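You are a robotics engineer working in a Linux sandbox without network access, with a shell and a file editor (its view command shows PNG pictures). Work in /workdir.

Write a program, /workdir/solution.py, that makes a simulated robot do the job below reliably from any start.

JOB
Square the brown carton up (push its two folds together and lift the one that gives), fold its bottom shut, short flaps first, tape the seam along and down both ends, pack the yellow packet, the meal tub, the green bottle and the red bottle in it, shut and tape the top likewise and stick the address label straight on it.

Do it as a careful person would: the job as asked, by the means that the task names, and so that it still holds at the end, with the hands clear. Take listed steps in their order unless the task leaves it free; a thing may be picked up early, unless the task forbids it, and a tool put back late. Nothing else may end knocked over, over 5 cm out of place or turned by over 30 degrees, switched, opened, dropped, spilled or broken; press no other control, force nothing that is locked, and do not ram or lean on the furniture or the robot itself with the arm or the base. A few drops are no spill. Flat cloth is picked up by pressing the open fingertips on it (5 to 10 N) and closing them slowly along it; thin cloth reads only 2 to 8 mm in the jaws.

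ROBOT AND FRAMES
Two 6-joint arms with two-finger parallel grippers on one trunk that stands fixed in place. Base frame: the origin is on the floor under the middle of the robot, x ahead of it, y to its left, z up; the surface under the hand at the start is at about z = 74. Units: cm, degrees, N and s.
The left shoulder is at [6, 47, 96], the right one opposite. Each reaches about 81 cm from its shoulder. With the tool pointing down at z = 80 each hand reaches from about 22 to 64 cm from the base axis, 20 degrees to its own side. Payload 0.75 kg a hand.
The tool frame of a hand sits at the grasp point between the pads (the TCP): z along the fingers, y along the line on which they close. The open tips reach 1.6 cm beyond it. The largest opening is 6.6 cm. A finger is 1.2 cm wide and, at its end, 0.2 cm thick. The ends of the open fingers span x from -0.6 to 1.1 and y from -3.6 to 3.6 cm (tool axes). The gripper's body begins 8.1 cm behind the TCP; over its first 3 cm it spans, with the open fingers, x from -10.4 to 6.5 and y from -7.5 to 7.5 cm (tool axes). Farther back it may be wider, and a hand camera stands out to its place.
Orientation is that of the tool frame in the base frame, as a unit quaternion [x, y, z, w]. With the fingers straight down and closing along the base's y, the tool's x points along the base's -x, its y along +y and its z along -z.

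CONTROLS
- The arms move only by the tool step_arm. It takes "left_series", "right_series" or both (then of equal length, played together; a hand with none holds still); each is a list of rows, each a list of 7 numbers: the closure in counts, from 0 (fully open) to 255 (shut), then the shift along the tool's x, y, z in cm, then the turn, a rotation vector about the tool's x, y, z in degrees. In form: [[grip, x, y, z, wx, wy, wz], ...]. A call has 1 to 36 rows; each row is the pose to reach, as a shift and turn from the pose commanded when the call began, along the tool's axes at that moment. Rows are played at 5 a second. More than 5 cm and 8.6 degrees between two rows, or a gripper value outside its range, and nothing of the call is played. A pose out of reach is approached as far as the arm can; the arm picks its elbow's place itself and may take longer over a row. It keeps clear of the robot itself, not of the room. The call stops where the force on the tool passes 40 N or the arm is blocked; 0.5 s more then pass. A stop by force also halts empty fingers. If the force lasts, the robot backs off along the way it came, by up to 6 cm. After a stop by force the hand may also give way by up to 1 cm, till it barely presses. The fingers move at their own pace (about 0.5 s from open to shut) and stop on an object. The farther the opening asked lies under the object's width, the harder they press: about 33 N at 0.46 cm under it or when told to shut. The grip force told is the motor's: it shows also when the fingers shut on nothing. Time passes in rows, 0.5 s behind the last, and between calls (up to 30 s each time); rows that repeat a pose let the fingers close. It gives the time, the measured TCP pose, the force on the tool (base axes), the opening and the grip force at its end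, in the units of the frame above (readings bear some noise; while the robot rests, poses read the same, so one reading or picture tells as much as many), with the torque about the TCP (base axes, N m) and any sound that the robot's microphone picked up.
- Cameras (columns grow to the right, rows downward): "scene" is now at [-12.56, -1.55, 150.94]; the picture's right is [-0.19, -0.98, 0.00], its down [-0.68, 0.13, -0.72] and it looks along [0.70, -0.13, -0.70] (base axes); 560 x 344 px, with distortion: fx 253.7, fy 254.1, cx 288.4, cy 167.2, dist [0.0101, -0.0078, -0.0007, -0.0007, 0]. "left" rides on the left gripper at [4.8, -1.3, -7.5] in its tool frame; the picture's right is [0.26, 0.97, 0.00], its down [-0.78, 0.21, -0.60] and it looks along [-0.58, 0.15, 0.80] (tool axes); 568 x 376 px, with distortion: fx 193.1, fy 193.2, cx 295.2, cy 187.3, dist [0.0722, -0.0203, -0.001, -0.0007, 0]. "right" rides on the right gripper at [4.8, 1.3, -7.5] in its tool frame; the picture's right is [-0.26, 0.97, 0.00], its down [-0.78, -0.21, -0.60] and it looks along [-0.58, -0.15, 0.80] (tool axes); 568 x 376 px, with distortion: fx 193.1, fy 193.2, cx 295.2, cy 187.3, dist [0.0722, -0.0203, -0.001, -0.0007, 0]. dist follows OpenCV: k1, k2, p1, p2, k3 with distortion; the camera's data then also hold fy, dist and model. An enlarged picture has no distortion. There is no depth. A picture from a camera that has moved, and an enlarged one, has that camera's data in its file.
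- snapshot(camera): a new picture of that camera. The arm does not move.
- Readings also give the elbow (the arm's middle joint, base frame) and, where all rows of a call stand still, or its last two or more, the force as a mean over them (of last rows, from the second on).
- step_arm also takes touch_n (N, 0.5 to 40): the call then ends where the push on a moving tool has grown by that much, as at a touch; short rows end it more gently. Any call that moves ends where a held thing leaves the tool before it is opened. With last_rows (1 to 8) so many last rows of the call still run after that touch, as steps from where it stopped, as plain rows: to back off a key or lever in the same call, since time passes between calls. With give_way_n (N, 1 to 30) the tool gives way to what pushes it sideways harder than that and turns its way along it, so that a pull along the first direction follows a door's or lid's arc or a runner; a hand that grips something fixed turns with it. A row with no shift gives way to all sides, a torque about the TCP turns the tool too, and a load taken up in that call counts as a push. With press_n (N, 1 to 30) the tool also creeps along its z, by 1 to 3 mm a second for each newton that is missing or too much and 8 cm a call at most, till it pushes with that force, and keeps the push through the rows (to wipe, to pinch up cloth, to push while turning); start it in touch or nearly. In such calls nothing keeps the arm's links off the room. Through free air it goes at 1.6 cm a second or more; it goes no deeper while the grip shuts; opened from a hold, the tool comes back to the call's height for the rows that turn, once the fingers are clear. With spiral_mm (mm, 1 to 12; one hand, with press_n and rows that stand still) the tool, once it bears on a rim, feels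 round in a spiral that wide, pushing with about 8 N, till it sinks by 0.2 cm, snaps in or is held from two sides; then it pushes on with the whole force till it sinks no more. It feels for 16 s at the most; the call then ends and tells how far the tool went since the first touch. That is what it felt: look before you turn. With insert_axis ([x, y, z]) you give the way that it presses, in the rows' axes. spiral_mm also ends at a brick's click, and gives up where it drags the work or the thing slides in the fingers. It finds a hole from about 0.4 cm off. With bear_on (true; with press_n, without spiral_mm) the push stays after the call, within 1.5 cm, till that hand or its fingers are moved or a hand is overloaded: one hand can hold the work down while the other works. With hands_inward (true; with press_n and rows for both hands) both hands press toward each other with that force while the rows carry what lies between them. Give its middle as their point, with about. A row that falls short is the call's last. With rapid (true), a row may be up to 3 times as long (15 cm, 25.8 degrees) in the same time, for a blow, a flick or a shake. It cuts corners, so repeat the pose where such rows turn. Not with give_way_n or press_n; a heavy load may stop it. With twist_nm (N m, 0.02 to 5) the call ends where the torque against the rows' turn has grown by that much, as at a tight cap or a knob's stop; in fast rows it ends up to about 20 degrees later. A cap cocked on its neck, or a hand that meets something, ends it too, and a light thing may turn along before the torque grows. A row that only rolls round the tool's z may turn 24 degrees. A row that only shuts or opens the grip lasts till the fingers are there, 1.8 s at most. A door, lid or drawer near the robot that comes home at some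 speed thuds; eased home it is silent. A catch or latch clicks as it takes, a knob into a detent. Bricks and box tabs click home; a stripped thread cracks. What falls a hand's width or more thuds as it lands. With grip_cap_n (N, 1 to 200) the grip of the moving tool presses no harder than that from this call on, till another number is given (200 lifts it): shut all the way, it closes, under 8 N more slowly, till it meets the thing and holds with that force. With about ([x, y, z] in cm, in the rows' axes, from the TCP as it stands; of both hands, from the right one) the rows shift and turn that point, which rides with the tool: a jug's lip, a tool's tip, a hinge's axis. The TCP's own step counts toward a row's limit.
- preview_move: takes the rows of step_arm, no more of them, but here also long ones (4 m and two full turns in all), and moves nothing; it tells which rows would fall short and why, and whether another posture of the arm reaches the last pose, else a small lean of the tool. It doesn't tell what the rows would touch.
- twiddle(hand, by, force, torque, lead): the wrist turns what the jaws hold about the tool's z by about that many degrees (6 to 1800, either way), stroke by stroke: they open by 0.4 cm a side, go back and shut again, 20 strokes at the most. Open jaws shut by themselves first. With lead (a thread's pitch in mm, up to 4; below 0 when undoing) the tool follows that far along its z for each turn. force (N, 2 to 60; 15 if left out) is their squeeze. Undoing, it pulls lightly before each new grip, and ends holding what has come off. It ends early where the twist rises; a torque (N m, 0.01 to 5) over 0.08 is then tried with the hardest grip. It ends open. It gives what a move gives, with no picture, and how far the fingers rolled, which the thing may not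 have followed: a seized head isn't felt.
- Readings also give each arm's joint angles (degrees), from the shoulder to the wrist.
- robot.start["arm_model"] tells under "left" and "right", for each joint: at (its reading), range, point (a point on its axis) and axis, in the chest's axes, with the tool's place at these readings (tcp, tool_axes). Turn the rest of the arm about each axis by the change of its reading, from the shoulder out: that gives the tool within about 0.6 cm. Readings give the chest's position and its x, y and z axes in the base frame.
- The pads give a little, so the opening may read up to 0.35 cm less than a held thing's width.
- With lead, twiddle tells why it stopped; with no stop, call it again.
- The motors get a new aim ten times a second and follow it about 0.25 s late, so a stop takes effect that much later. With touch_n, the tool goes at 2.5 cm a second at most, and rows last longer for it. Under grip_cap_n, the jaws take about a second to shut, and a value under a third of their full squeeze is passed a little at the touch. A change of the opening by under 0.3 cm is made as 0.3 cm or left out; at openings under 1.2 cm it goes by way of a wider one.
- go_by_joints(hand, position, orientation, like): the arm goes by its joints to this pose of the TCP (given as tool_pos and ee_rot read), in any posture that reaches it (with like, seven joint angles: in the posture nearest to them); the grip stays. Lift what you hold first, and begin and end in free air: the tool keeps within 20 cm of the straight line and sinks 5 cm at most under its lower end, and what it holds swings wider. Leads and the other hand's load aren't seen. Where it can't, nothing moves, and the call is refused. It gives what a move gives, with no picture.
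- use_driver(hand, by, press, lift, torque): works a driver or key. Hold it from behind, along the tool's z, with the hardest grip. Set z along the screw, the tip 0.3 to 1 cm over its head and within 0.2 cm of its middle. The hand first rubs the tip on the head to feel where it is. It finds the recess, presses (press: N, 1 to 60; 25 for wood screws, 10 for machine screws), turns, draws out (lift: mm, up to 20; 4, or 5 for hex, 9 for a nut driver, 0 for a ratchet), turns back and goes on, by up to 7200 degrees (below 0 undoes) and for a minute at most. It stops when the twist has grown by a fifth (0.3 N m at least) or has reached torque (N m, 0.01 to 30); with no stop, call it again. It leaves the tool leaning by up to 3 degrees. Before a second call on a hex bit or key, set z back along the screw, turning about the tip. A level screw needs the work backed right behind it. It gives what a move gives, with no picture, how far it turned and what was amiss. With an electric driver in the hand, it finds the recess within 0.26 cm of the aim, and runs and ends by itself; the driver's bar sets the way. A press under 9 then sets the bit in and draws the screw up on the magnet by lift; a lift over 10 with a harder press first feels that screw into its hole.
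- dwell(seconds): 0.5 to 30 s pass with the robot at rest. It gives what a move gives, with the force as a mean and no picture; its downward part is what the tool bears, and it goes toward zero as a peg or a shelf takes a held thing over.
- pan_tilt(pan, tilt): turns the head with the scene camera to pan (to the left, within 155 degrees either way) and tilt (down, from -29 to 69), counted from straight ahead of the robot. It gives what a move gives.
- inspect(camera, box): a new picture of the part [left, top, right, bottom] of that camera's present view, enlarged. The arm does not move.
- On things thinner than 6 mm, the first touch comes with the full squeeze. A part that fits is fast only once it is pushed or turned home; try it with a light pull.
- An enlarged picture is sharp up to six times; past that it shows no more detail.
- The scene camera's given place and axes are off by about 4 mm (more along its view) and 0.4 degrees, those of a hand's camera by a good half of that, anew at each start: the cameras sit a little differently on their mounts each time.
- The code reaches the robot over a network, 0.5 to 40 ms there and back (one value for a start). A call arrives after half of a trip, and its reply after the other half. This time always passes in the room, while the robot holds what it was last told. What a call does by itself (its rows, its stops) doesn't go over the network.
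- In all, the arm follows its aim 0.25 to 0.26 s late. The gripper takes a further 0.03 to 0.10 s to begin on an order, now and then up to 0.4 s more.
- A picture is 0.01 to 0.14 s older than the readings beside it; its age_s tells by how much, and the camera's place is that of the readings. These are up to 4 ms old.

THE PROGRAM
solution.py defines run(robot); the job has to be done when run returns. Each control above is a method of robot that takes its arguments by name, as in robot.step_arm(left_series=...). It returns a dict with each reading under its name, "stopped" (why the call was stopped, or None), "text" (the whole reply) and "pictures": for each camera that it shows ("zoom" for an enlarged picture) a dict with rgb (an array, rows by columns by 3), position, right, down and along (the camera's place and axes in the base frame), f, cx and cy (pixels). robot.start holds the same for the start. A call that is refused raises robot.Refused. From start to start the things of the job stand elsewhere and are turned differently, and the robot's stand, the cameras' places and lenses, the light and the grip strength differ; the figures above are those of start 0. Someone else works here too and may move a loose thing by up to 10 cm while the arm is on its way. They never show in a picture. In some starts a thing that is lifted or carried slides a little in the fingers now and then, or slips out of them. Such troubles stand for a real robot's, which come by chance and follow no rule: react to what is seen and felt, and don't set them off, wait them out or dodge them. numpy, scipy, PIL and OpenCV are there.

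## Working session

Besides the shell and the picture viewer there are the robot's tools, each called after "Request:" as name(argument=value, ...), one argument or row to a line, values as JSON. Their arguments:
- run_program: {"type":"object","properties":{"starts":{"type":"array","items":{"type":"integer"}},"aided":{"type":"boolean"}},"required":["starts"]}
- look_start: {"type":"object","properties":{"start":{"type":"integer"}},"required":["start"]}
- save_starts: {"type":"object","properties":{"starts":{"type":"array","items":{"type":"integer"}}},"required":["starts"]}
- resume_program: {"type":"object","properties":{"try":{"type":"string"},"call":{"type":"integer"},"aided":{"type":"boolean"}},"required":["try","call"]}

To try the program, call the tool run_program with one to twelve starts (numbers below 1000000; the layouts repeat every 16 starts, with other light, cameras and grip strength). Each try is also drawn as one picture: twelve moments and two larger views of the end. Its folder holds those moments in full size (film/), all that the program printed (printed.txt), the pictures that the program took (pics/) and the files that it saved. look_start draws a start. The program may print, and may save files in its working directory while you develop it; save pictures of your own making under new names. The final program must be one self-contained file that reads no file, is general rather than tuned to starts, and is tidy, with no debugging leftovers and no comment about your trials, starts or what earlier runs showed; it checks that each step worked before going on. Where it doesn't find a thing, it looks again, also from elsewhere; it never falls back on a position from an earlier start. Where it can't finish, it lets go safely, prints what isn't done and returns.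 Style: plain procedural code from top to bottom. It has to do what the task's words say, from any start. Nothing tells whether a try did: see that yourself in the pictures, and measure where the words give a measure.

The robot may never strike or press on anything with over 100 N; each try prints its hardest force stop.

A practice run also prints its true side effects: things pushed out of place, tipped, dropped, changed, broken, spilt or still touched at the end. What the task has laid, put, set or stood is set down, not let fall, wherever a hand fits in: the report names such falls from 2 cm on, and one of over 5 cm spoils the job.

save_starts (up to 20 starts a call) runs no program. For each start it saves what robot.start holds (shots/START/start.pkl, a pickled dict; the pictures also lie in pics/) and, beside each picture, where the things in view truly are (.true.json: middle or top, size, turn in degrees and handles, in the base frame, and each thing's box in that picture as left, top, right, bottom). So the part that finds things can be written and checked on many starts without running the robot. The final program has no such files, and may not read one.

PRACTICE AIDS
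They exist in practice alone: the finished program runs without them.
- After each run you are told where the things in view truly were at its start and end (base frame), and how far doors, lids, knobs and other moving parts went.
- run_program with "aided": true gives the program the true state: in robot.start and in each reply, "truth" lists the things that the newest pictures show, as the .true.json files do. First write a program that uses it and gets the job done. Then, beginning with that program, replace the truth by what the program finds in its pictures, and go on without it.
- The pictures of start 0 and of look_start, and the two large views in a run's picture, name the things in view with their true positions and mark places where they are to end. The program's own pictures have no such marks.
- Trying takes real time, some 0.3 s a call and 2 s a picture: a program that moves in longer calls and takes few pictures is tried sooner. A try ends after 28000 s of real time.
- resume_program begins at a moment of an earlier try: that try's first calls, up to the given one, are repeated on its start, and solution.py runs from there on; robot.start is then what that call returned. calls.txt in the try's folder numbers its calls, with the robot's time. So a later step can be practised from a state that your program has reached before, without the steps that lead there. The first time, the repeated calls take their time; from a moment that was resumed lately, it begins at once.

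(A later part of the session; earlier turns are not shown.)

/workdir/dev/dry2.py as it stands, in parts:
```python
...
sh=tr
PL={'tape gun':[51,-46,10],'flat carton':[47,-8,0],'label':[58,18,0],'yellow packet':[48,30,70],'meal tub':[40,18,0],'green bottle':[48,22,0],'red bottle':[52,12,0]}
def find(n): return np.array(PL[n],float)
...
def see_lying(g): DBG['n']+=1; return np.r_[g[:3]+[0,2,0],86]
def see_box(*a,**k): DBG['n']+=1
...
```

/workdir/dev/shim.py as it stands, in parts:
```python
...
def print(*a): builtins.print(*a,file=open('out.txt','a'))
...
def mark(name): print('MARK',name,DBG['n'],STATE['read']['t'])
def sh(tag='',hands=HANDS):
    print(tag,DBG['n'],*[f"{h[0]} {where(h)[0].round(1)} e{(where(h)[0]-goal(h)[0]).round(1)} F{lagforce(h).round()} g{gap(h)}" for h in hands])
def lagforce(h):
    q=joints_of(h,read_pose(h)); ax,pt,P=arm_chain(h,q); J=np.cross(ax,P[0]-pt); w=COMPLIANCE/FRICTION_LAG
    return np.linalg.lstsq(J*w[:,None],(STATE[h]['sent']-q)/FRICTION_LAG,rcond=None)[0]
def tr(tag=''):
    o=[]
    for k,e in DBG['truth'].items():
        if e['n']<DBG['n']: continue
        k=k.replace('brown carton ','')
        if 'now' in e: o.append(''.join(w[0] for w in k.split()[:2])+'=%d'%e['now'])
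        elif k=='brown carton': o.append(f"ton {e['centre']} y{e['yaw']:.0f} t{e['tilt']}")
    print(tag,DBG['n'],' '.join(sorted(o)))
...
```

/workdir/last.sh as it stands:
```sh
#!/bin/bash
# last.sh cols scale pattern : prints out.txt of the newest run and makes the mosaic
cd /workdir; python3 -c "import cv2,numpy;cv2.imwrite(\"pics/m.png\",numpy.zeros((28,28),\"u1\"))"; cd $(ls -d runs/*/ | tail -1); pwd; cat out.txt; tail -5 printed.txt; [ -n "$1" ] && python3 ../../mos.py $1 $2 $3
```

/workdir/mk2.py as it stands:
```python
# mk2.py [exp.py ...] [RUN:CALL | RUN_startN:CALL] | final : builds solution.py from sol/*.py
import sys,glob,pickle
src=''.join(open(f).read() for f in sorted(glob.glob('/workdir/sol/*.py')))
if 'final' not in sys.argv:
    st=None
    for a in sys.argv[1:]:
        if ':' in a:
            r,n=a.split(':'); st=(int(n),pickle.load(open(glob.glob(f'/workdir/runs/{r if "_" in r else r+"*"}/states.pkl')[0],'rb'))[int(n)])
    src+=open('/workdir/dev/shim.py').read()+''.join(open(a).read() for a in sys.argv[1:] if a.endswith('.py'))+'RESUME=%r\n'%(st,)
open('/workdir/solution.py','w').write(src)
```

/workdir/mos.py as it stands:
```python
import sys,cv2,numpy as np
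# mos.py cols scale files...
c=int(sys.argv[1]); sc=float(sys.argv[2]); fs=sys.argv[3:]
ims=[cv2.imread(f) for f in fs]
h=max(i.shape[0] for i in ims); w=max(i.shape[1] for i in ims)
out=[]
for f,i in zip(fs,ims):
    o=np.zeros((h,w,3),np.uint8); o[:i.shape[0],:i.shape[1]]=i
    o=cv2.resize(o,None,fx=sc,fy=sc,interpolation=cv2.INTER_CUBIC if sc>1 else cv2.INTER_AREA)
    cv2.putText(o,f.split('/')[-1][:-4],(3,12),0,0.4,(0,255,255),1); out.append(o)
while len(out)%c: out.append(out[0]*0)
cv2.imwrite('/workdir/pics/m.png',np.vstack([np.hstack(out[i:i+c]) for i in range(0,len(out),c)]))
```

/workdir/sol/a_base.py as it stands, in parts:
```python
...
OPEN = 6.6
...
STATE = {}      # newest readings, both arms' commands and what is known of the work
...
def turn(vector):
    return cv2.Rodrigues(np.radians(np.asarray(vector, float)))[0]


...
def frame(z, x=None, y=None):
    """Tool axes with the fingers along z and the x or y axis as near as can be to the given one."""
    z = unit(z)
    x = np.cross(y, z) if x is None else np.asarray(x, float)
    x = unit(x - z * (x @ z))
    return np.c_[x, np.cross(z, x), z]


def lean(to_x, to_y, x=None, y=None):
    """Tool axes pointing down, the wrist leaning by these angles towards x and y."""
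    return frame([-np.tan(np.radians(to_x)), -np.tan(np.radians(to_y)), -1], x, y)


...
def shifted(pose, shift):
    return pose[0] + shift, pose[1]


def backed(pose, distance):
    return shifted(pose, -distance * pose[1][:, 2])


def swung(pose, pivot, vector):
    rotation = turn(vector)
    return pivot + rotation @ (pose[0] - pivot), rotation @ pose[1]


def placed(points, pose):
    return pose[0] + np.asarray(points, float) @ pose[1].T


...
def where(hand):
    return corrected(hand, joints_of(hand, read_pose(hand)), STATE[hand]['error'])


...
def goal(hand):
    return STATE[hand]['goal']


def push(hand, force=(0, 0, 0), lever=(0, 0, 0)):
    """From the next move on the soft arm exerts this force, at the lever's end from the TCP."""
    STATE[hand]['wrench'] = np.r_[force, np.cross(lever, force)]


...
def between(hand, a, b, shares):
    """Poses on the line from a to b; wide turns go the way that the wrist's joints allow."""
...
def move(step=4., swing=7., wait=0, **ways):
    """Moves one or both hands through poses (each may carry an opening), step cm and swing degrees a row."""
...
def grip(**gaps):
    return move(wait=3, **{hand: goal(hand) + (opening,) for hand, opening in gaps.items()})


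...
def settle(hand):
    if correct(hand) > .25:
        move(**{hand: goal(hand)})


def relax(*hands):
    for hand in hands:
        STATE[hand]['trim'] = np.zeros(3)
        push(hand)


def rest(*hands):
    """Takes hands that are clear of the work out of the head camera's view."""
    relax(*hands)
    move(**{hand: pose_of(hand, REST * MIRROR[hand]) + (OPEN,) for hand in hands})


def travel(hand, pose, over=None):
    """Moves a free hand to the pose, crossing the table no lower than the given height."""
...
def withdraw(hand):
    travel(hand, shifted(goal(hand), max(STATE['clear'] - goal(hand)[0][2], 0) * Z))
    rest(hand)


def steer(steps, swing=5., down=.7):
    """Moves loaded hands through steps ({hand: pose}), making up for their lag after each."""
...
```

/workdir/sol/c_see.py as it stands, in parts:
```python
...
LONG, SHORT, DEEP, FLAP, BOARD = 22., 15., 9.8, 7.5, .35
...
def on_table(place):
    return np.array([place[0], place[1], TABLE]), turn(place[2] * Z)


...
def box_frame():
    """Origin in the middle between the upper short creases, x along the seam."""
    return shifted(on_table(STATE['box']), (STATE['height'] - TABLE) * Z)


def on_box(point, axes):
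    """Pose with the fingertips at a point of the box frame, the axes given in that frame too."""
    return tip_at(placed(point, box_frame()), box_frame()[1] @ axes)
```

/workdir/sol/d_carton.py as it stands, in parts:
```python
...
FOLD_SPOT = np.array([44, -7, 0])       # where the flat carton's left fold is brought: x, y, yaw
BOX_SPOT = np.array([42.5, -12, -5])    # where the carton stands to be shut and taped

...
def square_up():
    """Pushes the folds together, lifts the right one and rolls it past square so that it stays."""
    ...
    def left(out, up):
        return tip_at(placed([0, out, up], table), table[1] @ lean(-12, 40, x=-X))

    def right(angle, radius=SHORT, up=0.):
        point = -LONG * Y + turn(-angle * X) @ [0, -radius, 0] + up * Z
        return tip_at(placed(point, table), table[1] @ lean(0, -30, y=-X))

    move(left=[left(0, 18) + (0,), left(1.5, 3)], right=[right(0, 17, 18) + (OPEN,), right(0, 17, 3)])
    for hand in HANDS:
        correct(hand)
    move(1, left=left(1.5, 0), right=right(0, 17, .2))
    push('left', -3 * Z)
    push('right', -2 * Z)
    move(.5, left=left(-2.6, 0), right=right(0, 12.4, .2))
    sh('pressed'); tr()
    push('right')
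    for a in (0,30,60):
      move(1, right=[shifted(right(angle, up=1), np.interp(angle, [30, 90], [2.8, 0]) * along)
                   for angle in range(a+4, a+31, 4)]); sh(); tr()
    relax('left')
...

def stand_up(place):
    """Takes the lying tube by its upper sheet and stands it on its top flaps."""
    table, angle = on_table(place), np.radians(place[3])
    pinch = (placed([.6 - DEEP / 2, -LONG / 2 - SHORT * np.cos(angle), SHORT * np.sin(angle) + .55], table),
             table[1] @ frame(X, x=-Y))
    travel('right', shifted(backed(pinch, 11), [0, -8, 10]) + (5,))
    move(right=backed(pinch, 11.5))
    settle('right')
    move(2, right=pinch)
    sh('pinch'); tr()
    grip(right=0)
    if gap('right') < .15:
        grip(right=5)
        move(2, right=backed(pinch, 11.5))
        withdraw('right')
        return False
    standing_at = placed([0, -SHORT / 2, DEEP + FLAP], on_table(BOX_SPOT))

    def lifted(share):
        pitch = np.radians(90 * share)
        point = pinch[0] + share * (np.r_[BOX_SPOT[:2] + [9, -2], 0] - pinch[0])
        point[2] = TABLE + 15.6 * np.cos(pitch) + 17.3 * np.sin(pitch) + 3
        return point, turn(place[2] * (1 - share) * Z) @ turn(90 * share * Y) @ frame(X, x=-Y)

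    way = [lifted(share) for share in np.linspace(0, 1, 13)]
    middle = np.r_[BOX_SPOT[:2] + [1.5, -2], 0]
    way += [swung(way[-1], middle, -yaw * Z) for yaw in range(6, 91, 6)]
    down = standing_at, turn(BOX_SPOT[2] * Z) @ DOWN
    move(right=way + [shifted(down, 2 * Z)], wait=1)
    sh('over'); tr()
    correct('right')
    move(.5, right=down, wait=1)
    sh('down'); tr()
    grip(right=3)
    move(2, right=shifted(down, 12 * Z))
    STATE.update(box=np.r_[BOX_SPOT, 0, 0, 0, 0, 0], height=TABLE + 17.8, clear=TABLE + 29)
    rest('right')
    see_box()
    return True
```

Request:
resume_program(
  try="050_start0",
  call=44,
  aided=true,
)

```text
start 0: the program ran to its end; ended at 165 s after 48 calls; force stops 0; side effects: none; picture: runs/051_start0/film.png
truly, at the start (base frame, cm): yellow packet middle [48.5, 30.7, 75.7], turned -106.0 degrees; brown carton inside top [42.3, -5.0, 81.8], turned -105.0 degrees; meal tub middle [40.2, 18.0, 76.2], turned 96.0 degrees; green bottle middle [47.9, 21.9, 78.2], turned -126.0 degrees; red bottle middle [52.5, 12.1, 78.2], turned -118.0 degrees; address label middle [62.0, 21.0, 81.5], turned -93.0 degrees; brown carton back bottom flap middle [34.1, -18.2, 75.1], turned to 0.0 degrees (shut 90.0, open 0.0); brown carton front bottom flap middle [38.1, -3.8, 74.2], turned to 0.0 degrees (shut 90.0, open 0.0); brown carton back wall middle [42.9, -20.7, 75.1], turned to 178.0 degrees (shut 90.0, open 0.0); brown carton left bottom flap middle [39.4, -0.5, 74.8], turned to 0.0 degrees (shut 90.0, open 0.0); brown carton left wall middle [47.8, -2.8, 74.8], turned to 2.0 degrees (shut 90.0, open 0.0); brown carton back top flap middle [51.7, -23.1, 75.1], turned to 0.0 degrees (shut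 90.0, open 0.0); brown carton front top flap middle [55.7, -8.6, 74.2], turned to 0.0 degrees (shut 90.0, open 0.0); brown carton left top flap middle [56.2, -5.1, 74.8], turned to 0.0 degrees (shut 90.0, open 0.0); label feeder middle [64.5, 20.8, 77.7], turned -93.0 degrees
truly, at the end (base frame, cm): brown carton middle [45.7, -0.7, 74.2], turned -90.0 degrees; yellow packet middle [48.5, 30.7, 75.7], turned -106.0 degrees; brown carton inside top [41.0, -0.7, 81.8], turned -90.0 degrees; meal tub middle [40.2, 18.0, 76.2], turned 96.0 degrees; green bottle middle [47.9, 21.9, 78.2], turned -126.0 degrees; red bottle middle [52.6, 12.2, 78.2], turned -116.0 degrees; address label middle [62.0, 21.0, 81.5], turned -93.0 degrees; red tape gun middle [48.4, -66.0, 76.9], turned -13.0 degrees
truly, parts that move: brown carton back bottom flap turns from 90 (shut) to 0 (open) degrees: 0 at the start, -0.2 to 0 on the way, -0.1 at the end; brown carton front bottom flap turns from 90 (shut) to 0 (open) degrees: 0 at the start, 0 to 0.9 on the way, 0.9 at the end; brown carton back wall turns from 90 (shut) to 0 (open) degrees: 178 at the start, 92.8 to 178 on the way, 152.6 at the end; brown carton left bottom flap turns from 90 (shut) to 0 (open) degrees: 0 at the start, 0 to 0.1 on the way, 0.1 at the end; brown carton left wall turns from 90 (shut) to 0 (open) degrees: 2 at the start, 2 to 87.2 on the way, 27.4 at the end; brown carton back top flap turns from 90 (shut) to 0 (open) degrees: 0 at the start, -0.1 to 0 on the way, -0.1 at the end; brown carton front top flap turns from 90 (shut) to 0 (open) degrees: 0 at the start, 0 to 0.3 on the way, 0.3 at the end; brown carton left top flap turns from 90 (shut) to 0 (open) degrees: 0 at the start, 0 to 0.3 on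 the way, 0.3 at the end
```

```bash
cd /workdir && ./last.sh
```

```text
/workdir/runs/051_start0
hover 48 tape gun [ 51.3 -46.5  -9.8] err [ 0.2 -0.1] 0
MARK parked 59 96.4
pressed 73 l [46.9 -6.2 75.3] e[3.3 2.3 0.1] F[ -4. -13.   1.] g0.0 r [ 45.  -45.6  75.9] e[ 0.7 -3.6  0.2] F[  0.  19. -34.] g6.48
 73 bb=0 bt=0 bw=178 ft=0 lb=0 lt=0 lw=2 rb=0 rt=0 ton [45.1, -18.4, 74.2] y-92 t0
 74 l [47.  -6.2 75.3] e[3.4 2.3 0.1] F[ -5. -12.   3.] g0.0 r [ 44.8 -43.1  83.7] e[ 0.6 -3.1  0.1] F[ -1.  16. -28.] g6.48
 74 bb=0 bt=0 bw=147 ft=0 lb=0 lt=0 lw=32 rb=0 rt=0 ton [45.1, -18.4, 74.2] y-92 t0
 75 l [46.8 -6.4 75.3] e[3.2 2.2 0.1] F[ -3. -13.   0.] g0.0 r [ 44.6 -37.3  89.2] e[ 0.4 -1.3 -0. ] F[ -2.   4. -18.] g6.48
 75 bb=0 bt=0 bw=114 ft=0 lb=0 lt=0 lw=65 rb=0 rt=0 ton [44.9, -18.7, 74.2] y-93 t0
 76 l [46.8 -6.4 75.3] e[3.2 2.2 0.1] F[ -3. -13.   0.] g0.0 r [ 44.5 -31.4  91.3] e[ 0.4 -1.4 -0.2] F[ -1.   5. -14.] g6.48
 76 bb=0 bt=0 bw=92 ft=0 lb=0 lt=0 lw=87 rb=0 rt=0 ton [45.4, -18.8, 74.6] y-90 t1
HEARD 78 thud
 79 l [ 30.4  53.2 103.3] e[ 0.  -0.3 -0.4] F[-3.  5. 12.] g6.59 r [ 44.  -18.8  84.9] e[ 0.1 -0.4  0. ] F[ 2.  2. -6.] g6.48
 79 bb=0 bt=0 bw=152 fb=0 ft=0 lt=0 lw=27 rb=0 rt=1 ton [44.4, -0.6, 74.2] y-95 t0
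[45.11 10.46 -4.14 26.95]
 83 rb=0 ton [44.4, -0.6, 74.2] y-95 t0
MARK tube 83 144.3
SHORT 85 ['stand_up:740']  row 2 (row 2: the arm would meet the robot's body; short by 0.8 cm and 0.0 degrees)
SHORT 86 ['stand_up:741', 'settle:271']  row 1 (row 1: the arm would meet the robot's body; short by 2.2 cm and 0.0 degrees)
pinch 87 l [ 30.4  53.3 103.4] e[ 0.1 -0.3 -0.3] F[-2.  5. 11.] g6.59 r [ 39.6 -18.   87.2] e[ 0.5 -4.4  5.9] F[-56. -28.  -9.] g4.97
 87 bb=0 bt=0 bw=152 fb=0 ft=0 lb=0 lw=27 rb=0 rt=1 ton [45.7, -0.7, 74.2] y-90 t0
MARK up 92 165.1
END 92 real 159
```

```bash
cd /workdir && cat > ed.py <<'E'
# helper: rep(file, old, new) / between(file, start, end, new)
def rep(f,a,b,n=1):
    f='/workdir/'+f; s=open(f).read(); assert a in s,('missing',a[:60]); open(f,'w').write(s.replace(a,b) if n==0 else s.replace(a,b,n))
def cut(f,a,z,b):
    f='/workdir/'+f; s=open(f).read(); i=s.index(a); j=s.index(z,i) if z else len(s); open(f,'w').write(s[:i]+b+s[j:])
A,B,C,D,E,F,G,H=['sol/'+n+'.py' for n in 'a_base b_cal c_see d_carton e_flaps f_tape g_pack h_label'.split()]
E
python3 - <<'E'
from ed import *
cut(D,"    push('left', -3 * Z)","def stand_up",'''    for angles in (0,), (4, 8, 12, 16, 20), (25, 30, 35, 40), (46, 52, 58, 64), (70, 76, 82), (87, 92):
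        force = table[1] @ turn(-np.mean(angles) * X) @ Y * np.interp(angles[0], [0, 70], [13, 8])
        push('right', force)
        push('left', -(force @ along + 2) * along - 3 * Z)
        move(1.6, wait=2 * (angles == (0,)), left=left(0, 0), right=[right(angle, up=.3) for angle in angles]); sh(); tr()
    relax('left')
    move(2, left=[left(2, 1), left(8, 20)])
    rest('left')
    for angles in (98, 104, 110), (116, 122), (128, 133, 138), (130, 122), (114, 106), (98, 90):
        push('right', table[1] @ turn(-np.mean(angles) * X) @ Y * 4 - 4 * Z)
        move(right=[right(angle, up=.3) for angle in angles]); sh('',['right']); tr()
    relax('right')
    move(1, right=[right(84, 15.5, .3), right(78, 20)])
    withdraw('right')
    return see_lying(place)


''')
rep('dev/shim.py'," F{lagforce(h).round()} g"," F{np.round(STATE['read'][h+'_force']).astype(int)} g")
rep('dev/shim.py',"if 'now' in e: o.append","if 'now' in e and ('wall' in k and 'left' not in k or 'flap' in k and abs(e['now'])<2): pass\n        elif 'now' in e: o.append")
rep('dev/dry2.py',"[47,-8,0]","[44,-7,0]")
E
cat > dev/x2.py <<'E'
def main():
    p=square_up(); print(p); tr(); mark('tube')
    if p[3]>70: stand_up(p); mark('up')
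E
python3 mk2.py dev/x2.py 051:59 && python3 dev/dry2.py
```

```text
CLEAR 66 ['square_up:721'] hands 99 table -0.7
CLEAR 67 ['square_up:721'] hands 99 table -0.9
MARK tube 79 96.4
MARK up 91 96.4
```

Request:
resume_program(
  try="051_start0",
  call=59,
  aided=true,
)

```text
start 0: the program ran to its end; ended at 170 s after 43 calls; force stops 0; side effects: none; picture: runs/052_start0/film.png
truly, at the start (base frame, cm): yellow packet middle [48.5, 30.7, 75.7], turned -106.0 degrees; brown carton inside top [42.3, -5.0, 81.8], turned -105.0 degrees; meal tub middle [40.2, 18.0, 76.2], turned 96.0 degrees; green bottle middle [47.9, 21.9, 78.2], turned -126.0 degrees; red bottle middle [52.5, 12.1, 78.2], turned -118.0 degrees; address label middle [62.0, 21.0, 81.5], turned -93.0 degrees; brown carton back bottom flap middle [34.1, -18.2, 75.1], turned to 0.0 degrees (shut 90.0, open 0.0); brown carton front bottom flap middle [38.1, -3.8, 74.2], turned to 0.0 degrees (shut 90.0, open 0.0); brown carton back wall middle [42.9, -20.7, 75.1], turned to 178.0 degrees (shut 90.0, open 0.0); brown carton left bottom flap middle [39.4, -0.5, 74.8], turned to 0.0 degrees (shut 90.0, open 0.0); brown carton left wall middle [47.8, -2.8, 74.8], turned to 2.0 degrees (shut 90.0, open 0.0); brown carton back top flap middle [51.7, -23.1, 75.1], turned to 0.0 degrees (shut 90.0, open 0.0); brown carton front top flap middle [55.7, -8.6, 74.2], turned to 0.0 degrees (shut 90.0, open 0.0); brown carton left top flap middle [56.2, -5.1, 74.8], turned to 0.0 degrees (shut 90.0, open 0.0); label feeder middle [64.5, 20.8, 77.7], turned -93.0 degrees
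truly, at the end (base frame, cm): brown carton middle [46.8, -4.6, 86.9], turned 175.0 degrees; yellow packet middle [48.5, 30.7, 75.7], turned -106.0 degrees; brown carton inside top [46.1, -12.3, 91.6], turned 175.0 degrees; meal tub middle [40.2, 18.0, 76.2], turned 96.0 degrees; green bottle middle [47.9, 21.9, 78.2], turned -126.0 degrees; red bottle middle [52.5, 12.1, 78.2], turned -118.0 degrees; address label middle [62.0, 21.0, 81.5], turned -93.0 degrees; red tape gun middle [48.8, -66.0, 76.9], turned -10.0 degrees; brown carton back bottom flap middle [41.5, -19.0, 96.0], turned to 0.9 degrees (shut 90.0, open 0.0); brown carton back wall middle [41.5, -19.0, 86.9], turned to 105.5 degrees (shut 90.0, open 0.0); brown carton right bottom flap middle [33.0, -10.8, 95.6], turned to -0.0 degrees (shut 90.0, open 0.0); brown carton back top flap middle [41.5, -19.1, 77.8], turned to -1.2 degrees (shut 90.0, open 0.0)
truly, parts that move: brown carton back bottom flap turns from 90 (shut) to 0 (open) degrees: 0 at the start, 0 to 1.4 on the way, 0.9 at the end; brown carton front bottom flap turns from 90 (shut) to 0 (open) degrees: 0 at the start, 0 to 0.1 on the way, 0.1 at the end; brown carton back wall turns from 90 (shut) to 0 (open) degrees: 178 at the start, 45 to 178 on the way, 105.5 at the end; brown carton left bottom flap turns from 90 (shut) to 0 (open) degrees: 0 at the start, 0 to 0 on the way, 0 at the end; brown carton left wall turns from 90 (shut) to 0 (open) degrees: 2 at the start, 2 to 135 on the way, 74.5 at the end; brown carton back top flap turns from 90 (shut) to 0 (open) degrees: 0 at the start, -1.3 to 0 on the way, -1.2 at the end; brown carton front top flap turns from 90 (shut) to 0 (open) degrees: 0 at the start, 0 to 0.1 on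 the way, 0.1 at the end; brown carton left top flap turns from 90 (shut) to 0 (open) degrees: 0 at the start, 0 to 0 on the way, 0 at the end
```

```bash
cd /workdir && ./last.sh
```

```text
/workdir/runs/052_start0
 73 l [43.1 -6.6 75.5] e[-0.5 -0.5  0.3] F[-9 24 10] g0.0 r [ 43.9 -45.9  75.9] e[-0.3 -1.2  0.1] F[  4 -18   1] g6.48
 73 lw=2 ton [44.2, -18.7, 74.2] y-90 t0
 74 l [43.3 -6.5 75.5] e[-0.4 -0.5  0.3] F[-8 20  8] g0.0 r [ 44.  -44.9  80.8] e[-0.2 -1.1 -0.1] F[  5 -16  -2] g6.48
 74 lw=20 ton [44.3, -18.7, 74.2] y-90 t0
 75 l [43.3 -6.5 75.5] e[-0.4 -0.4  0.2] F[-9 17 10] g0.0 r [ 44.  -42.2  85.3] e[-0.1 -1.  -0.1] F[  3 -10   2] g6.51
 75 lw=41 ton [44.4, -18.7, 74.2] y-90 t0
 76 l [43.3 -6.4 75.3] e[-0.3 -0.4  0.1] F[-5  9  9] g0.0 r [ 44.1 -37.1  89.2] e[ 0.  -0.8 -0.1] F[-2 -6  3] g6.48
 76 lw=66 ton [44.4, -18.7, 74.2] y-89 t0
 77 l [43.3 -6.4 75.3] e[-0.3 -0.4  0.1] F[-4  5  8] g0.0 r [ 44.2 -32.5  90.5] e[ 0.2 -0.8 -0.1] F[-2 -3  5] g6.48
 77 lw=84 ton [44.5, -18.8, 74.3] y-89 t0
 78 l [43.3 -6.4 75.3] e[-0.3 -0.4  0.1] F[0 1 7] g0.0 r [ 44.3 -31.   90.7] e[ 0.3 -1.9 -0.1] F[-7 -8  6] g6.48
 78 lw=90 ton [44.6, -18.8, 74.3] y-89 t1
 81 r [ 44.1 -25.3  89.7] e[ 0.2 -0.7 -0.2] F[-3 -1  6] g6.48
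 81 lw=112 ton [44.5, -18.8, 74.2] y-89 t0
 82 r [ 43.9 -22.9  87.9] e[ 0.1 -1.2 -0.6] F[-6 -4  2] g6.48
 82 lw=123 ton [44.5, -18.7, 74.2] y-89 t0
 83 r [ 44.4 -20.1  85.9] e[ 0.5 -1.6  0.1] F[-7 -7 13] g6.51
 83 lw=135 ton [44.9, -17.9, 74.2] y-89 t0
 84 r [ 43.8 -23.   87.4] e[-0.  -1.2 -1.2] F[ 6  3 -2] g6.48
 84 lw=122 ton [44.8, -17.9, 74.2] y-89 t0
 85 r [ 43.8 -26.6  89.1] e[-0.2 -1.1 -1.2] F[ 7  3 -3] g6.48
 85 lw=104 ton [44.7, -17.6, 74.2] y-89 t0
 86 r [ 43.8 -30.5  89.7] e[-0.2 -0.9 -1.2] F[ 7  2 -2] g6.48
 86 lw=88 ton [44.7, -17.6, 74.2] y-89 t0
[44.43 -6.67  0.84 76.58]
 90 ton [44.7, -17.5, 74.2] y-89 t0
MARK tube 90 142.9
pinch 94 l [ 30.4  53.5 103.4] e[ 0.  -0.  -0.2] F[1 0 0] g6.59 r [ 40.2 -21.1  89.1] e[-0.2  0.1 -0.1] F[-3 -3  2] g4.97
 94 lw=74 ton [46.0, -17.5, 74.2] y-89 t0
over 97 l [ 30.4  53.5 103.4] e[ 0.   0.  -0.2] F[ 0 -1  1] g6.59 r [ 41.4 -19.4  92.7] e[-0.4  0.  -0.6] F[ 8  6 -1] g0.24
 97 lw=74 ton [46.5, -5.0, 87.1] y175 t90
down 98 l [ 30.4  53.5 103.4] e[ 0.   0.  -0.2] F[-1  0  0] g6.59 r [ 41.7 -19.2  92.4] e[-0.1  0.3  1.1] F[ 0  2 17] g0.27
 98 lw=74 ton [46.8, -4.6, 86.9] y175 t90
see [ 44.1 -11.8  -5.6  17.9][0 0 2 0] err[-0.  -0.  -0.6] 102 ton [46.8, -4.6, 86.9] y175 t90
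MARK up 102 170.4
END 102 real 149
```

```bash
cd /workdir && python3 - <<'E'
from ed import *
rep(D,"; sh(); tr()","",0); rep(D,"; sh('',['right']); tr()","",0)
rep(D,"    sh('pinch'); tr()\n",""); rep(D,"    sh('over'); tr()\n","")
cut(D,"    for angles in (98, 104, 110)","    withdraw('right')\n    return see",'''    for angles in (98, 104, 110), (116, 122), (128, 133, 137, 137):
        push('right', table[1] @ turn(-np.mean(angles) * X) @ Y * 4 - 4 * Z)
        move(right=[right(angle, up=.3) for angle in angles])
    relax('right')
    move(right=[right(angle, up=.3) for angle in range(132, 95, -4)]); tr()
    move(.4, right=[right(90, 15, .3), right(85, 15.6, .3), right(81, 17, .3)]); tr()
    move(right=right(78, 21)); tr()
''')
rep(D,"[.6 - DEEP / 2,","[-1.4 - DEEP / 2,"); rep(D,"DEEP + FLAP], on_table(BOX","DEEP + FLAP + 1.8], on_table(BOX"); rep(D,"backed(pinch, 11.5)","backed(pinch, 10)",0); rep(D,"backed(pinch, 11)","backed(pinch, 10)",0)
E
cat > sol/e_flaps.py <<'E'
# ---------------------------------------------------------------- folding flaps

def about_crease(pose, point, vector):
    """The pose turned about a crease; point and turn are given in the box frame."""
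    return swung(pose, placed(point, box_frame()), box_frame()[1] @ vector)


def flap_point(angle, radius):
    """How far in and how high a fingertip is that folds a flap; it starts near the flap's edge."""
    radius = np.interp(angle, [-20, 0, 45, 80], [6.6, 6.3, radius + .8, radius])
    return radius * np.sin(np.radians(angle)), radius * np.cos(np.radians(angle))


def crease_short_flap(end):
    """Pinches the far (1) or near (-1) short flap and bends it in, since a new crease is stiff."""
    def at(height):
        pose = on_box([end * (LONG + BOARD) / 2, 1, height], lean(0, -22, x=-Y))
        return about_crease(pose, end * LONG / 2 * X, -STATE['box'][3] * Z)

    travel('right', at(10.5) + (4.5,))
    settle('right')
    move(1.5, right=at(4.8))
    grip(right=0)
    bends = [about_crease(at(4.8), end * LONG / 2 * X, -end * angle * Y) for angle in range(5, 56, 5)]
    move(right=bends + bends[:3:-1])
    sh('cr',['right']); tr()
    grip(right=4.5)
    move(2, right=backed(goal('right'), 7))


def shut_flaps():
    """Folds the short flaps, then the long ones; the left hand is left holding them down."""
    for end in (1, -1):
        crease_short_flap(end)
        withdraw('right')
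        see_box([20, 0, 10 - 10 * end, 0])
    mark('creased')

    def near(angle, side=5.8, up=0.):
        inward, height = flap_point(angle, 4.5)
        return on_box([inward - LONG / 2, side, height + up], lean(-50, 0, x=-X))

    def far(angle, side=3., up=0.):
        inward, height = flap_point(angle, 4.5)
        return on_box([LONG / 2 - inward, side, height + up], lean(0, -25, x=-Y))

    move(left=near(-20, up=4) + (OPEN,), right=far(-20, up=4) + (0,))
    steer([dict(left=near(-5), right=far(-5))])
    move(left=[near(angle) for angle in range(0, 96, 5)], right=[far(angle) for angle in range(0, 96, 5)])
    sh('95'); tr()
    move(1, right=far(95, .5))
    see_box([90, 0, 85, 0])
    move(.3, wait=2, left=near(93, (SHORT + BOARD) / 2) + (0,))
    sh('pin'); tr()
    corner = goal('left')
    move(left=[about_crease(corner, [0, SHORT / 2, .4], angle * X) for angle in range(4, 49, 4)])
    sh('48'); tr()

    def right_flap(angle, up=0.):
        inward, height = flap_point(angle, 5.3)
        return on_box([1.5, inward - SHORT / 2, height + .4 + up], lean(15, -20, x=-Y))

    relax('right')
    move(right=[far(60, -1, 8), right_flap(-20, 4) + (5,)])
    see_box([90, 45, 85, 0])
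    move(2, right=right_flap(-15))
    hold = where('left')[0], goal('left')[1]
    for a in ((0, 10, 20), (30, 40, 50), (62, 75, 88)):
        steer([dict(left=hold, right=right_flap(angle)) for angle in a]); sh(); tr()
    push('right', -10 * Z)
    move(right=right_flap(88))
    see_box([90, 45, 90, 90])
    corner = where('left')[0], goal('left')[1]
    relax('left')
    move(left=[about_crease(corner, [0, SHORT / 2, .4], -angle * X) for angle in range(4, 29, 4)])
    grip(left=3.5)
    move(1.5, left=backed(goal('left'), 11))
    sh('out'); tr()

    def left_flap(angle, up=0., back=0.):
        inward, height = flap_point(angle, 5)
        return on_box([-5 - back, SHORT / 2 - inward - 2.7, height + .4 + up], lean(-40, 30, x=[-1, .7, 0]))

    move(left=left_flap(-20, 6, 10) + (OPEN,))
    see_box([90, 22, 90, 90])
    move(left=[left_flap(5, 5), left_flap(5)])
    steer([dict(left=left_flap(angle)) for angle in (20, 35, 50, 65, 80, 88)])
    push('left', -13 * Z)
    move(left=left_flap(88))
    sh('held'); tr()
    relax('right')
    move(2, right=shifted(where('right'), 6 * Z))
    withdraw('right')
    see_box([90] * 4)


E
cat > dev/x2.py <<'E'
def main():
    p=square_up(); print(p); tr(); mark('tube')
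    if p[3]>70: stand_up(p); mark('up'); shut_flaps(); mark('shut')
E
python3 mk2.py dev/x2.py 051:59 && python3 dev/dry2.py
```

```text
CLEAR 66 ['square_up:721'] hands 99 table -0.7
CLEAR 67 ['square_up:721'] hands 99 table -0.9
MARK tube 78 96.4
MARK up 90 96.4
REACH right 91 travel:292 [ 30.  49.  20.  18.  98. -50.] 60.4
REACH right 92 settle:271 [ 30.  49.  20.  18.  98. -50.] 60.4
REACH right 93 crease_short_flap:796 [ 30.  45.  30.  18.  92. -52.] 59.8
MARK creased 110 96.4
REACH right 111 shut_flaps:821 [ 30.  50.  19.  20.  95. -51.] 62.1
REACH right 112 steer:303 [ 30.  51.  19.  20.  95. -51.] 61.6
REACH left 117 shut_flaps:830 [-77.  69.  19.  62. 102. -43.] 60.5
REACH left 121 steer:303 [-77.  69.  19.  64. 103. -40.] 60.6
REACH left 122 steer:303 [-78.  66.  25.  64. 102. -42.] 60.1
REACH left 123 steer:303 [-78.  66.  25.  64. 102. -42.] 60.1
REACH left 124 steer:303 [-78.  66.  25.  64. 102. -42.] 60.1
REACH left 125 steer:303 [-78.  66.  25.  64. 102. -42.] 60.1
REACH left 126 steer:303 [-78.  66.  25.  64. 102. -42.] 60.1
REACH left 127 steer:303 [-78.  66.  25.  64. 102. -42.] 60.1
REACH left 128 steer:303 [-78.  66.  25.  64. 102. -42.] 60.1
REACH left 129 steer:303 [-78.  66.  25.  64. 102. -42.] 60.1
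MARK shut 148 96.4
```

```bash
cd /workdir && python3 - <<'E'
from ed import *
rep(D,"[42.5, -12, -5]","[42.5, -8.5, -7]")
rep(E,"1, height], lean(0, -22, x=-Y))","4.3, height], lean(0, -32, x=-Y))")
rep(E,"travel('right', at(10.5) + (4.5,))","travel('right', backed(at(4.8), 5.5) + (4.5,))")
rep(E,"def far(angle, side=3.,","def far(angle, side=2.,")
rep(E,"lean(0, -25, x=-Y))","lean(0, np.interp(angle, [35, 80], [-34, -14]), x=-Y))")
rep(E,"far(95, .5)","far(95, 1)"); rep(E,"lean(-50, 0","lean(-55, 0"); rep(E,"far(-20, up=4)","far(-20, up=3)")
E
python3 mk2.py dev/x2.py 051:59 && python3 dev/dry2.py
```

```text
CLEAR 66 ['square_up:721'] hands 99 table -0.7
CLEAR 67 ['square_up:721'] hands 99 table -0.9
MARK tube 78 96.4
REACH right 84 stand_up:763 [ 39.  57.  19.  -0. 103. -51.] 61.1
MARK up 90 96.4
REACH right 95 crease_short_flap:799 [ 48.  23.  96. -68.  14.  11.] 44.9
MARK creased 110 96.4
REACH right 111 shut_flaps:821 [ 29.  49.  26.  27.  84. -51.] 60.1
MARK shut 148 96.4
```

```bash
cd /workdir && python3 - <<'E'
from ed import *
rep(D,"[9, -2]","[8, -6]"); rep(D,"[1.5, -2]","[.5, -6]")
rep(E,"4.3, height], lean(0, -32","3.8, height], lean(0, -30"); rep(E,"range(5, 56, 5)","range(5, 51, 5)"); rep(E,"[-34, -14]","[-36, -14]")
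E
python3 mk2.py dev/x2.py 051:59 && python3 dev/dry2.py
```

```text
CLEAR 66 ['square_up:721'] hands 99 table -0.7
CLEAR 67 ['square_up:721'] hands 99 table -0.9
MARK tube 78 96.4
MARK up 90 96.4
MARK creased 110 96.4
MARK shut 148 96.4
```

Request:
resume_program(
  try="051_start0",
  call=59,
  aided=true,
)

```text
start 0: the program ran to its end; ended at 261 s after 100 calls; force stops 0; side effects: order back bottom is still touched; order front bottom is still touched; picture: runs/053_start0/film.png
truly, at the start (base frame, cm): yellow packet middle [48.5, 30.7, 75.7], turned -106.0 degrees; brown carton inside top [42.3, -5.0, 81.8], turned -105.0 degrees; meal tub middle [40.2, 18.0, 76.2], turned 96.0 degrees; green bottle middle [47.9, 21.9, 78.2], turned -126.0 degrees; red bottle middle [52.5, 12.1, 78.2], turned -118.0 degrees; address label middle [62.0, 21.0, 81.5], turned -93.0 degrees; brown carton back bottom flap middle [34.1, -18.2, 75.1], turned to 0.0 degrees (shut 90.0, open 0.0); brown carton front bottom flap middle [38.1, -3.8, 74.2], turned to 0.0 degrees (shut 90.0, open 0.0); brown carton back wall middle [42.9, -20.7, 75.1], turned to 178.0 degrees (shut 90.0, open 0.0); brown carton left bottom flap middle [39.4, -0.5, 74.8], turned to 0.0 degrees (shut 90.0, open 0.0); brown carton left wall middle [47.8, -2.8, 74.8], turned to 2.0 degrees (shut 90.0, open 0.0); brown carton back top flap middle [51.7, -23.1, 75.1], turned to 0.0 degrees (shut 90.0, open 0.0); brown carton front top flap middle [55.7, -8.6, 74.2], turned to 0.0 degrees (shut 90.0, open 0.0); brown carton left top flap middle [56.2, -5.1, 74.8], turned to 0.0 degrees (shut 90.0, open 0.0); label feeder middle [64.5, 20.8, 77.7], turned -93.0 degrees
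truly, at the end (base frame, cm): brown carton middle [45.3, 0.2, 86.9], turned 171.0 degrees; yellow packet middle [48.5, 30.7, 75.7], turned -106.0 degrees; brown carton inside top [44.1, -7.4, 91.6], turned 171.0 degrees; meal tub middle [40.2, 18.0, 76.2], turned 96.0 degrees; green bottle middle [47.9, 21.9, 78.2], turned -126.0 degrees; red bottle middle [52.5, 12.1, 78.2], turned -118.0 degrees; address label middle [62.0, 21.0, 81.5], turned -93.0 degrees; brown carton right bottom flap middle [36.4, -6.4, 91.8], turned to 90.0 degrees (shut 90.0, open 0.0); brown carton back bottom flap middle [42.8, -11.1, 92.2], turned to 90.3 degrees (shut 90.0, open 0.0); brown carton front bottom flap middle [44.7, -3.6, 92.2], turned to 90.3 degrees (shut 90.0, open 0.0); brown carton right wall middle [32.7, -5.6, 86.9], turned to 87.6 degrees (shut 90.0, open 0.0); brown carton back wall middle [42.3, -14.9, 86.9], turned to 92.4 degrees (shut 90.0, open 0.0); brown carton left bottom flap middle [51.1, -8.4, 91.8], turned to 90.0 degrees (shut 90.0, open 0.0); brown carton right top flap middle [32.7, -5.6, 78.1], turned to 0.0 degrees (shut 90.0, open 0.0); brown carton left wall middle [54.8, -9.1, 86.9], turned to 87.6 degrees (shut 90.0, open 0.0); brown carton back top flap middle [42.3, -14.5, 77.7], turned to 6.3 degrees (shut 90.0, open 0.0)
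truly, parts that move: brown carton back bottom flap turns from 90 (shut) to 0 (open) degrees: 0 at the start, -1.5 to 90.3 on the way, 90.3 at the end; brown carton front bottom flap turns from 90 (shut) to 0 (open) degrees: 0 at the start, -1.5 to 90.3 on the way, 90.3 at the end; brown carton back wall turns from 90 (shut) to 0 (open) degrees: 178 at the start, 45 to 178 on the way, 92.4 at the end; brown carton left bottom flap turns from 90 (shut) to 0 (open) degrees: 0 at the start, -0.8 to 95.3 on the way, 90 at the end; brown carton left wall turns from 90 (shut) to 0 (open) degrees: 2 at the start, 2 to 135 on the way, 87.6 at the end; brown carton back top flap turns from 90 (shut) to 0 (open) degrees: 0 at the start, -1.8 to 6.7 on the way, 6.3 at the end; brown carton front top flap turns from 90 (shut) to 0 (open) degrees: 0 at the start, -0.1 to 2.4 on the way, 1.3 at the end; brown carton left top flap turns from 90 (shut) to 0 (open) degrees: 0 at the start, 0 to 0 on the way, 0 at the end
```

```bash
cd /workdir && ./last.sh
```

```text
/workdir/runs/053_start0
 84 lw=90 ton [44.8, -15.7, 74.2] y-89 t0
 85 lw=76 ton [44.8, -15.7, 74.2] y-89 t0
 86 lw=76 ton [44.8, -15.7, 74.2] y-89 t0
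[44.57 -4.83  0.6  77.37]
 89 ton [44.8, -15.7, 74.2] y-89 t0
MARK tube 89 145.2
down 97 l [ 30.4  53.6 103.4] e[-0.   0.  -0.2] F[-1  0  1] g6.59 r [ 41.6 -16.1  93.1] e[-0.  -0.2 -0. ] F[1 1 4] g0.27
 97 lw=76 ton [46.9, -1.6, 86.9] y173 t90
see [44.2 -9.  -7.5 15.6][0 0 4 0] err[ 0.  -0.  -0.5] 101 ton [46.9, -1.8, 86.9] y173 t90
MARK up 101 173.0
cr 106 r [53.9 -7.4 98. ] e[ 0.1 -0.2  0. ] F[-8 -7 -2] g0.24
 106 lb=23 lw=82 ton [47.9, -1.2, 87.0] y162 t89
see [ 44.4  -8.1 -13.7   6.3][11 -3 53 -3] err[-0.2  0.1  3.3] 111 ton [47.9, -1.3, 86.9] y163 t90
cr 116 r [37.3 -2.8 97.8] e[0.  0.3 0.3] F[7 5 4] g0.24
 116 lb=18 lw=82 rb=25 ton [47.4, 0.3, 86.9] y169 t88
see [ 44.8  -7.5 -11.3  10. ][18 -1 30 -1] err[-0.   0.  -0.3] 121 ton [47.3, -0.3, 86.9] y169 t90
MARK creased 121 211.2
REACH right 122 shut_flaps:821 [ 28.  53.  19.  27.  84. -48.] 60.7
REACH right 123 steer:303 [ 28.  52.  23.  27.  82. -48.] 60.3
95 124 l [38.7 -0.4 93.2] e[ 0.3 -0.1  0.7] F[ 0 -1  6] g6.59 r [52.6 -7.8 94.9] e[ 1.1 -0.8  1.9] F[4 0 5] g0.0
 124 lb=70 lw=87 rb=94 ton [46.7, -0.3, 86.9] y167 t90
see [ 43.7  -8.3 -14.   -1.6][90 -2 91  4] err[-0.1 -0.2 -0. ] 126 lb=95 lw=92 rb=94 ton [45.4, -0.6, 86.9] y166 t90
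pin 127 l [38.5  1.2 92.9] e[0.4 0.1 0.2] F[ 3 -8  0] g0.27 r [51.3 -7.9 94.1] e[0.  0.  1.1] F[-4 -2  2] g0.0
 127 ft=2 lb=83 lw=89 rb=94 ton [45.4, -0.4, 86.9] y167 t90
48 128 l [37.9  0.2 93.9] e[-0.1 -0.4  1.2] F[-4  9  9] g0.54 r [51.1 -7.6 94.2] e[-0.2  0.3  1.2] F[-3 -2  0] g0.0
 128 fb=34 lb=94 lw=87 rb=98 ton [45.3, 0.0, 87.8] y168 t92
see [ 44.2  -7.9 -12.4   7.4][78 48 54 -4] err[ 0.9 -0.1  0.6] 130 fb=43 lb=88 lw=87 rb=93 ton [45.3, -0.4, 87.7] y167 t91
 134 l [38.3  0.5 93.7] e[ 0.5  0.5 -0. ] F[-3 15  3] g0.3 r [ 45.6 -14.6  99.7] e[ 0.7 -0.7  0.1] F[ -9 -12   0] g4.97
 134 bb=17 fb=45 lb=88 lw=87 rb=90 ton [45.7, 0.6, 87.6] y170 t91
 137 l [38.1  0.  93.8] e[0.3 0.1 0. ] F[-1 16  4] g0.27 r [ 45.4 -11.3  97.6] e[ 0.   0.1 -0. ] F[ -6 -10   2] g4.97
 137 bb=59 fb=45 lb=88 lw=87 rb=91 ton [45.5, 0.3, 87.6] y171 t92
 140 l [37.9  0.  93.7] e[ 0.1  0.1 -0. ] F[4 4 6] g0.27 r [ 45.7 -10.4  94.9] e[0.1 0.4 1. ] F[ 5 -2 16] g4.94
 140 bb=90 bt=3 fb=44 lb=90 lw=87 rb=92 ton [45.2, 0.4, 87.4] y172 t92
see [43.8 -7.2 -8.4  4.4][92 47 92 93] err[ 0.  -0.1 -0.4] 142 bb=90 bt=3 fb=43 lb=90 lw=87 rb=93 ton [45.1, 0.4, 87.3] y172 t91
out 145 l [28.6  0.9 98.8] e[ 0.1  0.1 -0.7] F[ 1 -4 -3] g3.46 r [ 45.6 -10.6  94.6] e[0.  0.2 0.7] F[ 6  1 23] g4.94
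 145 bb=90 bt=6 fb=20 lb=90 lw=87 rb=90 ton [45.3, 0.2, 86.9] y171 t90
see [43.7 -7.3 -9.3  4.4][90 23 89 90] err[-0.1  0.  -0.3] 147 bb=90 bt=6 fb=20 lb=90 lw=87 rb=90 ton [45.3, 0.2, 86.9] y171 t90
held 155 l [37.3 -6.2 94. ] e[-0.7 -0.2  0.3] F[ 1 -8 22] g6.59 r [ 45.6 -10.6  94.6] e[-0.   0.2  0.7] F[ 6  1 20] g4.97
 155 bb=90 bt=6 fb=90 lb=90 lw=87 rb=90 ton [45.2, 0.2, 86.9] y171 t90
see [43.6 -7.3 -8.6  3.7][90 90 90 90] err[-0.2  0.1  0.4] 159 bb=90 bt=6 fb=90 lb=90 lw=87 rb=90 ton [45.3, 0.2, 86.9] y171 t90
MARK shut 159 261.2
END 159 real 348
```

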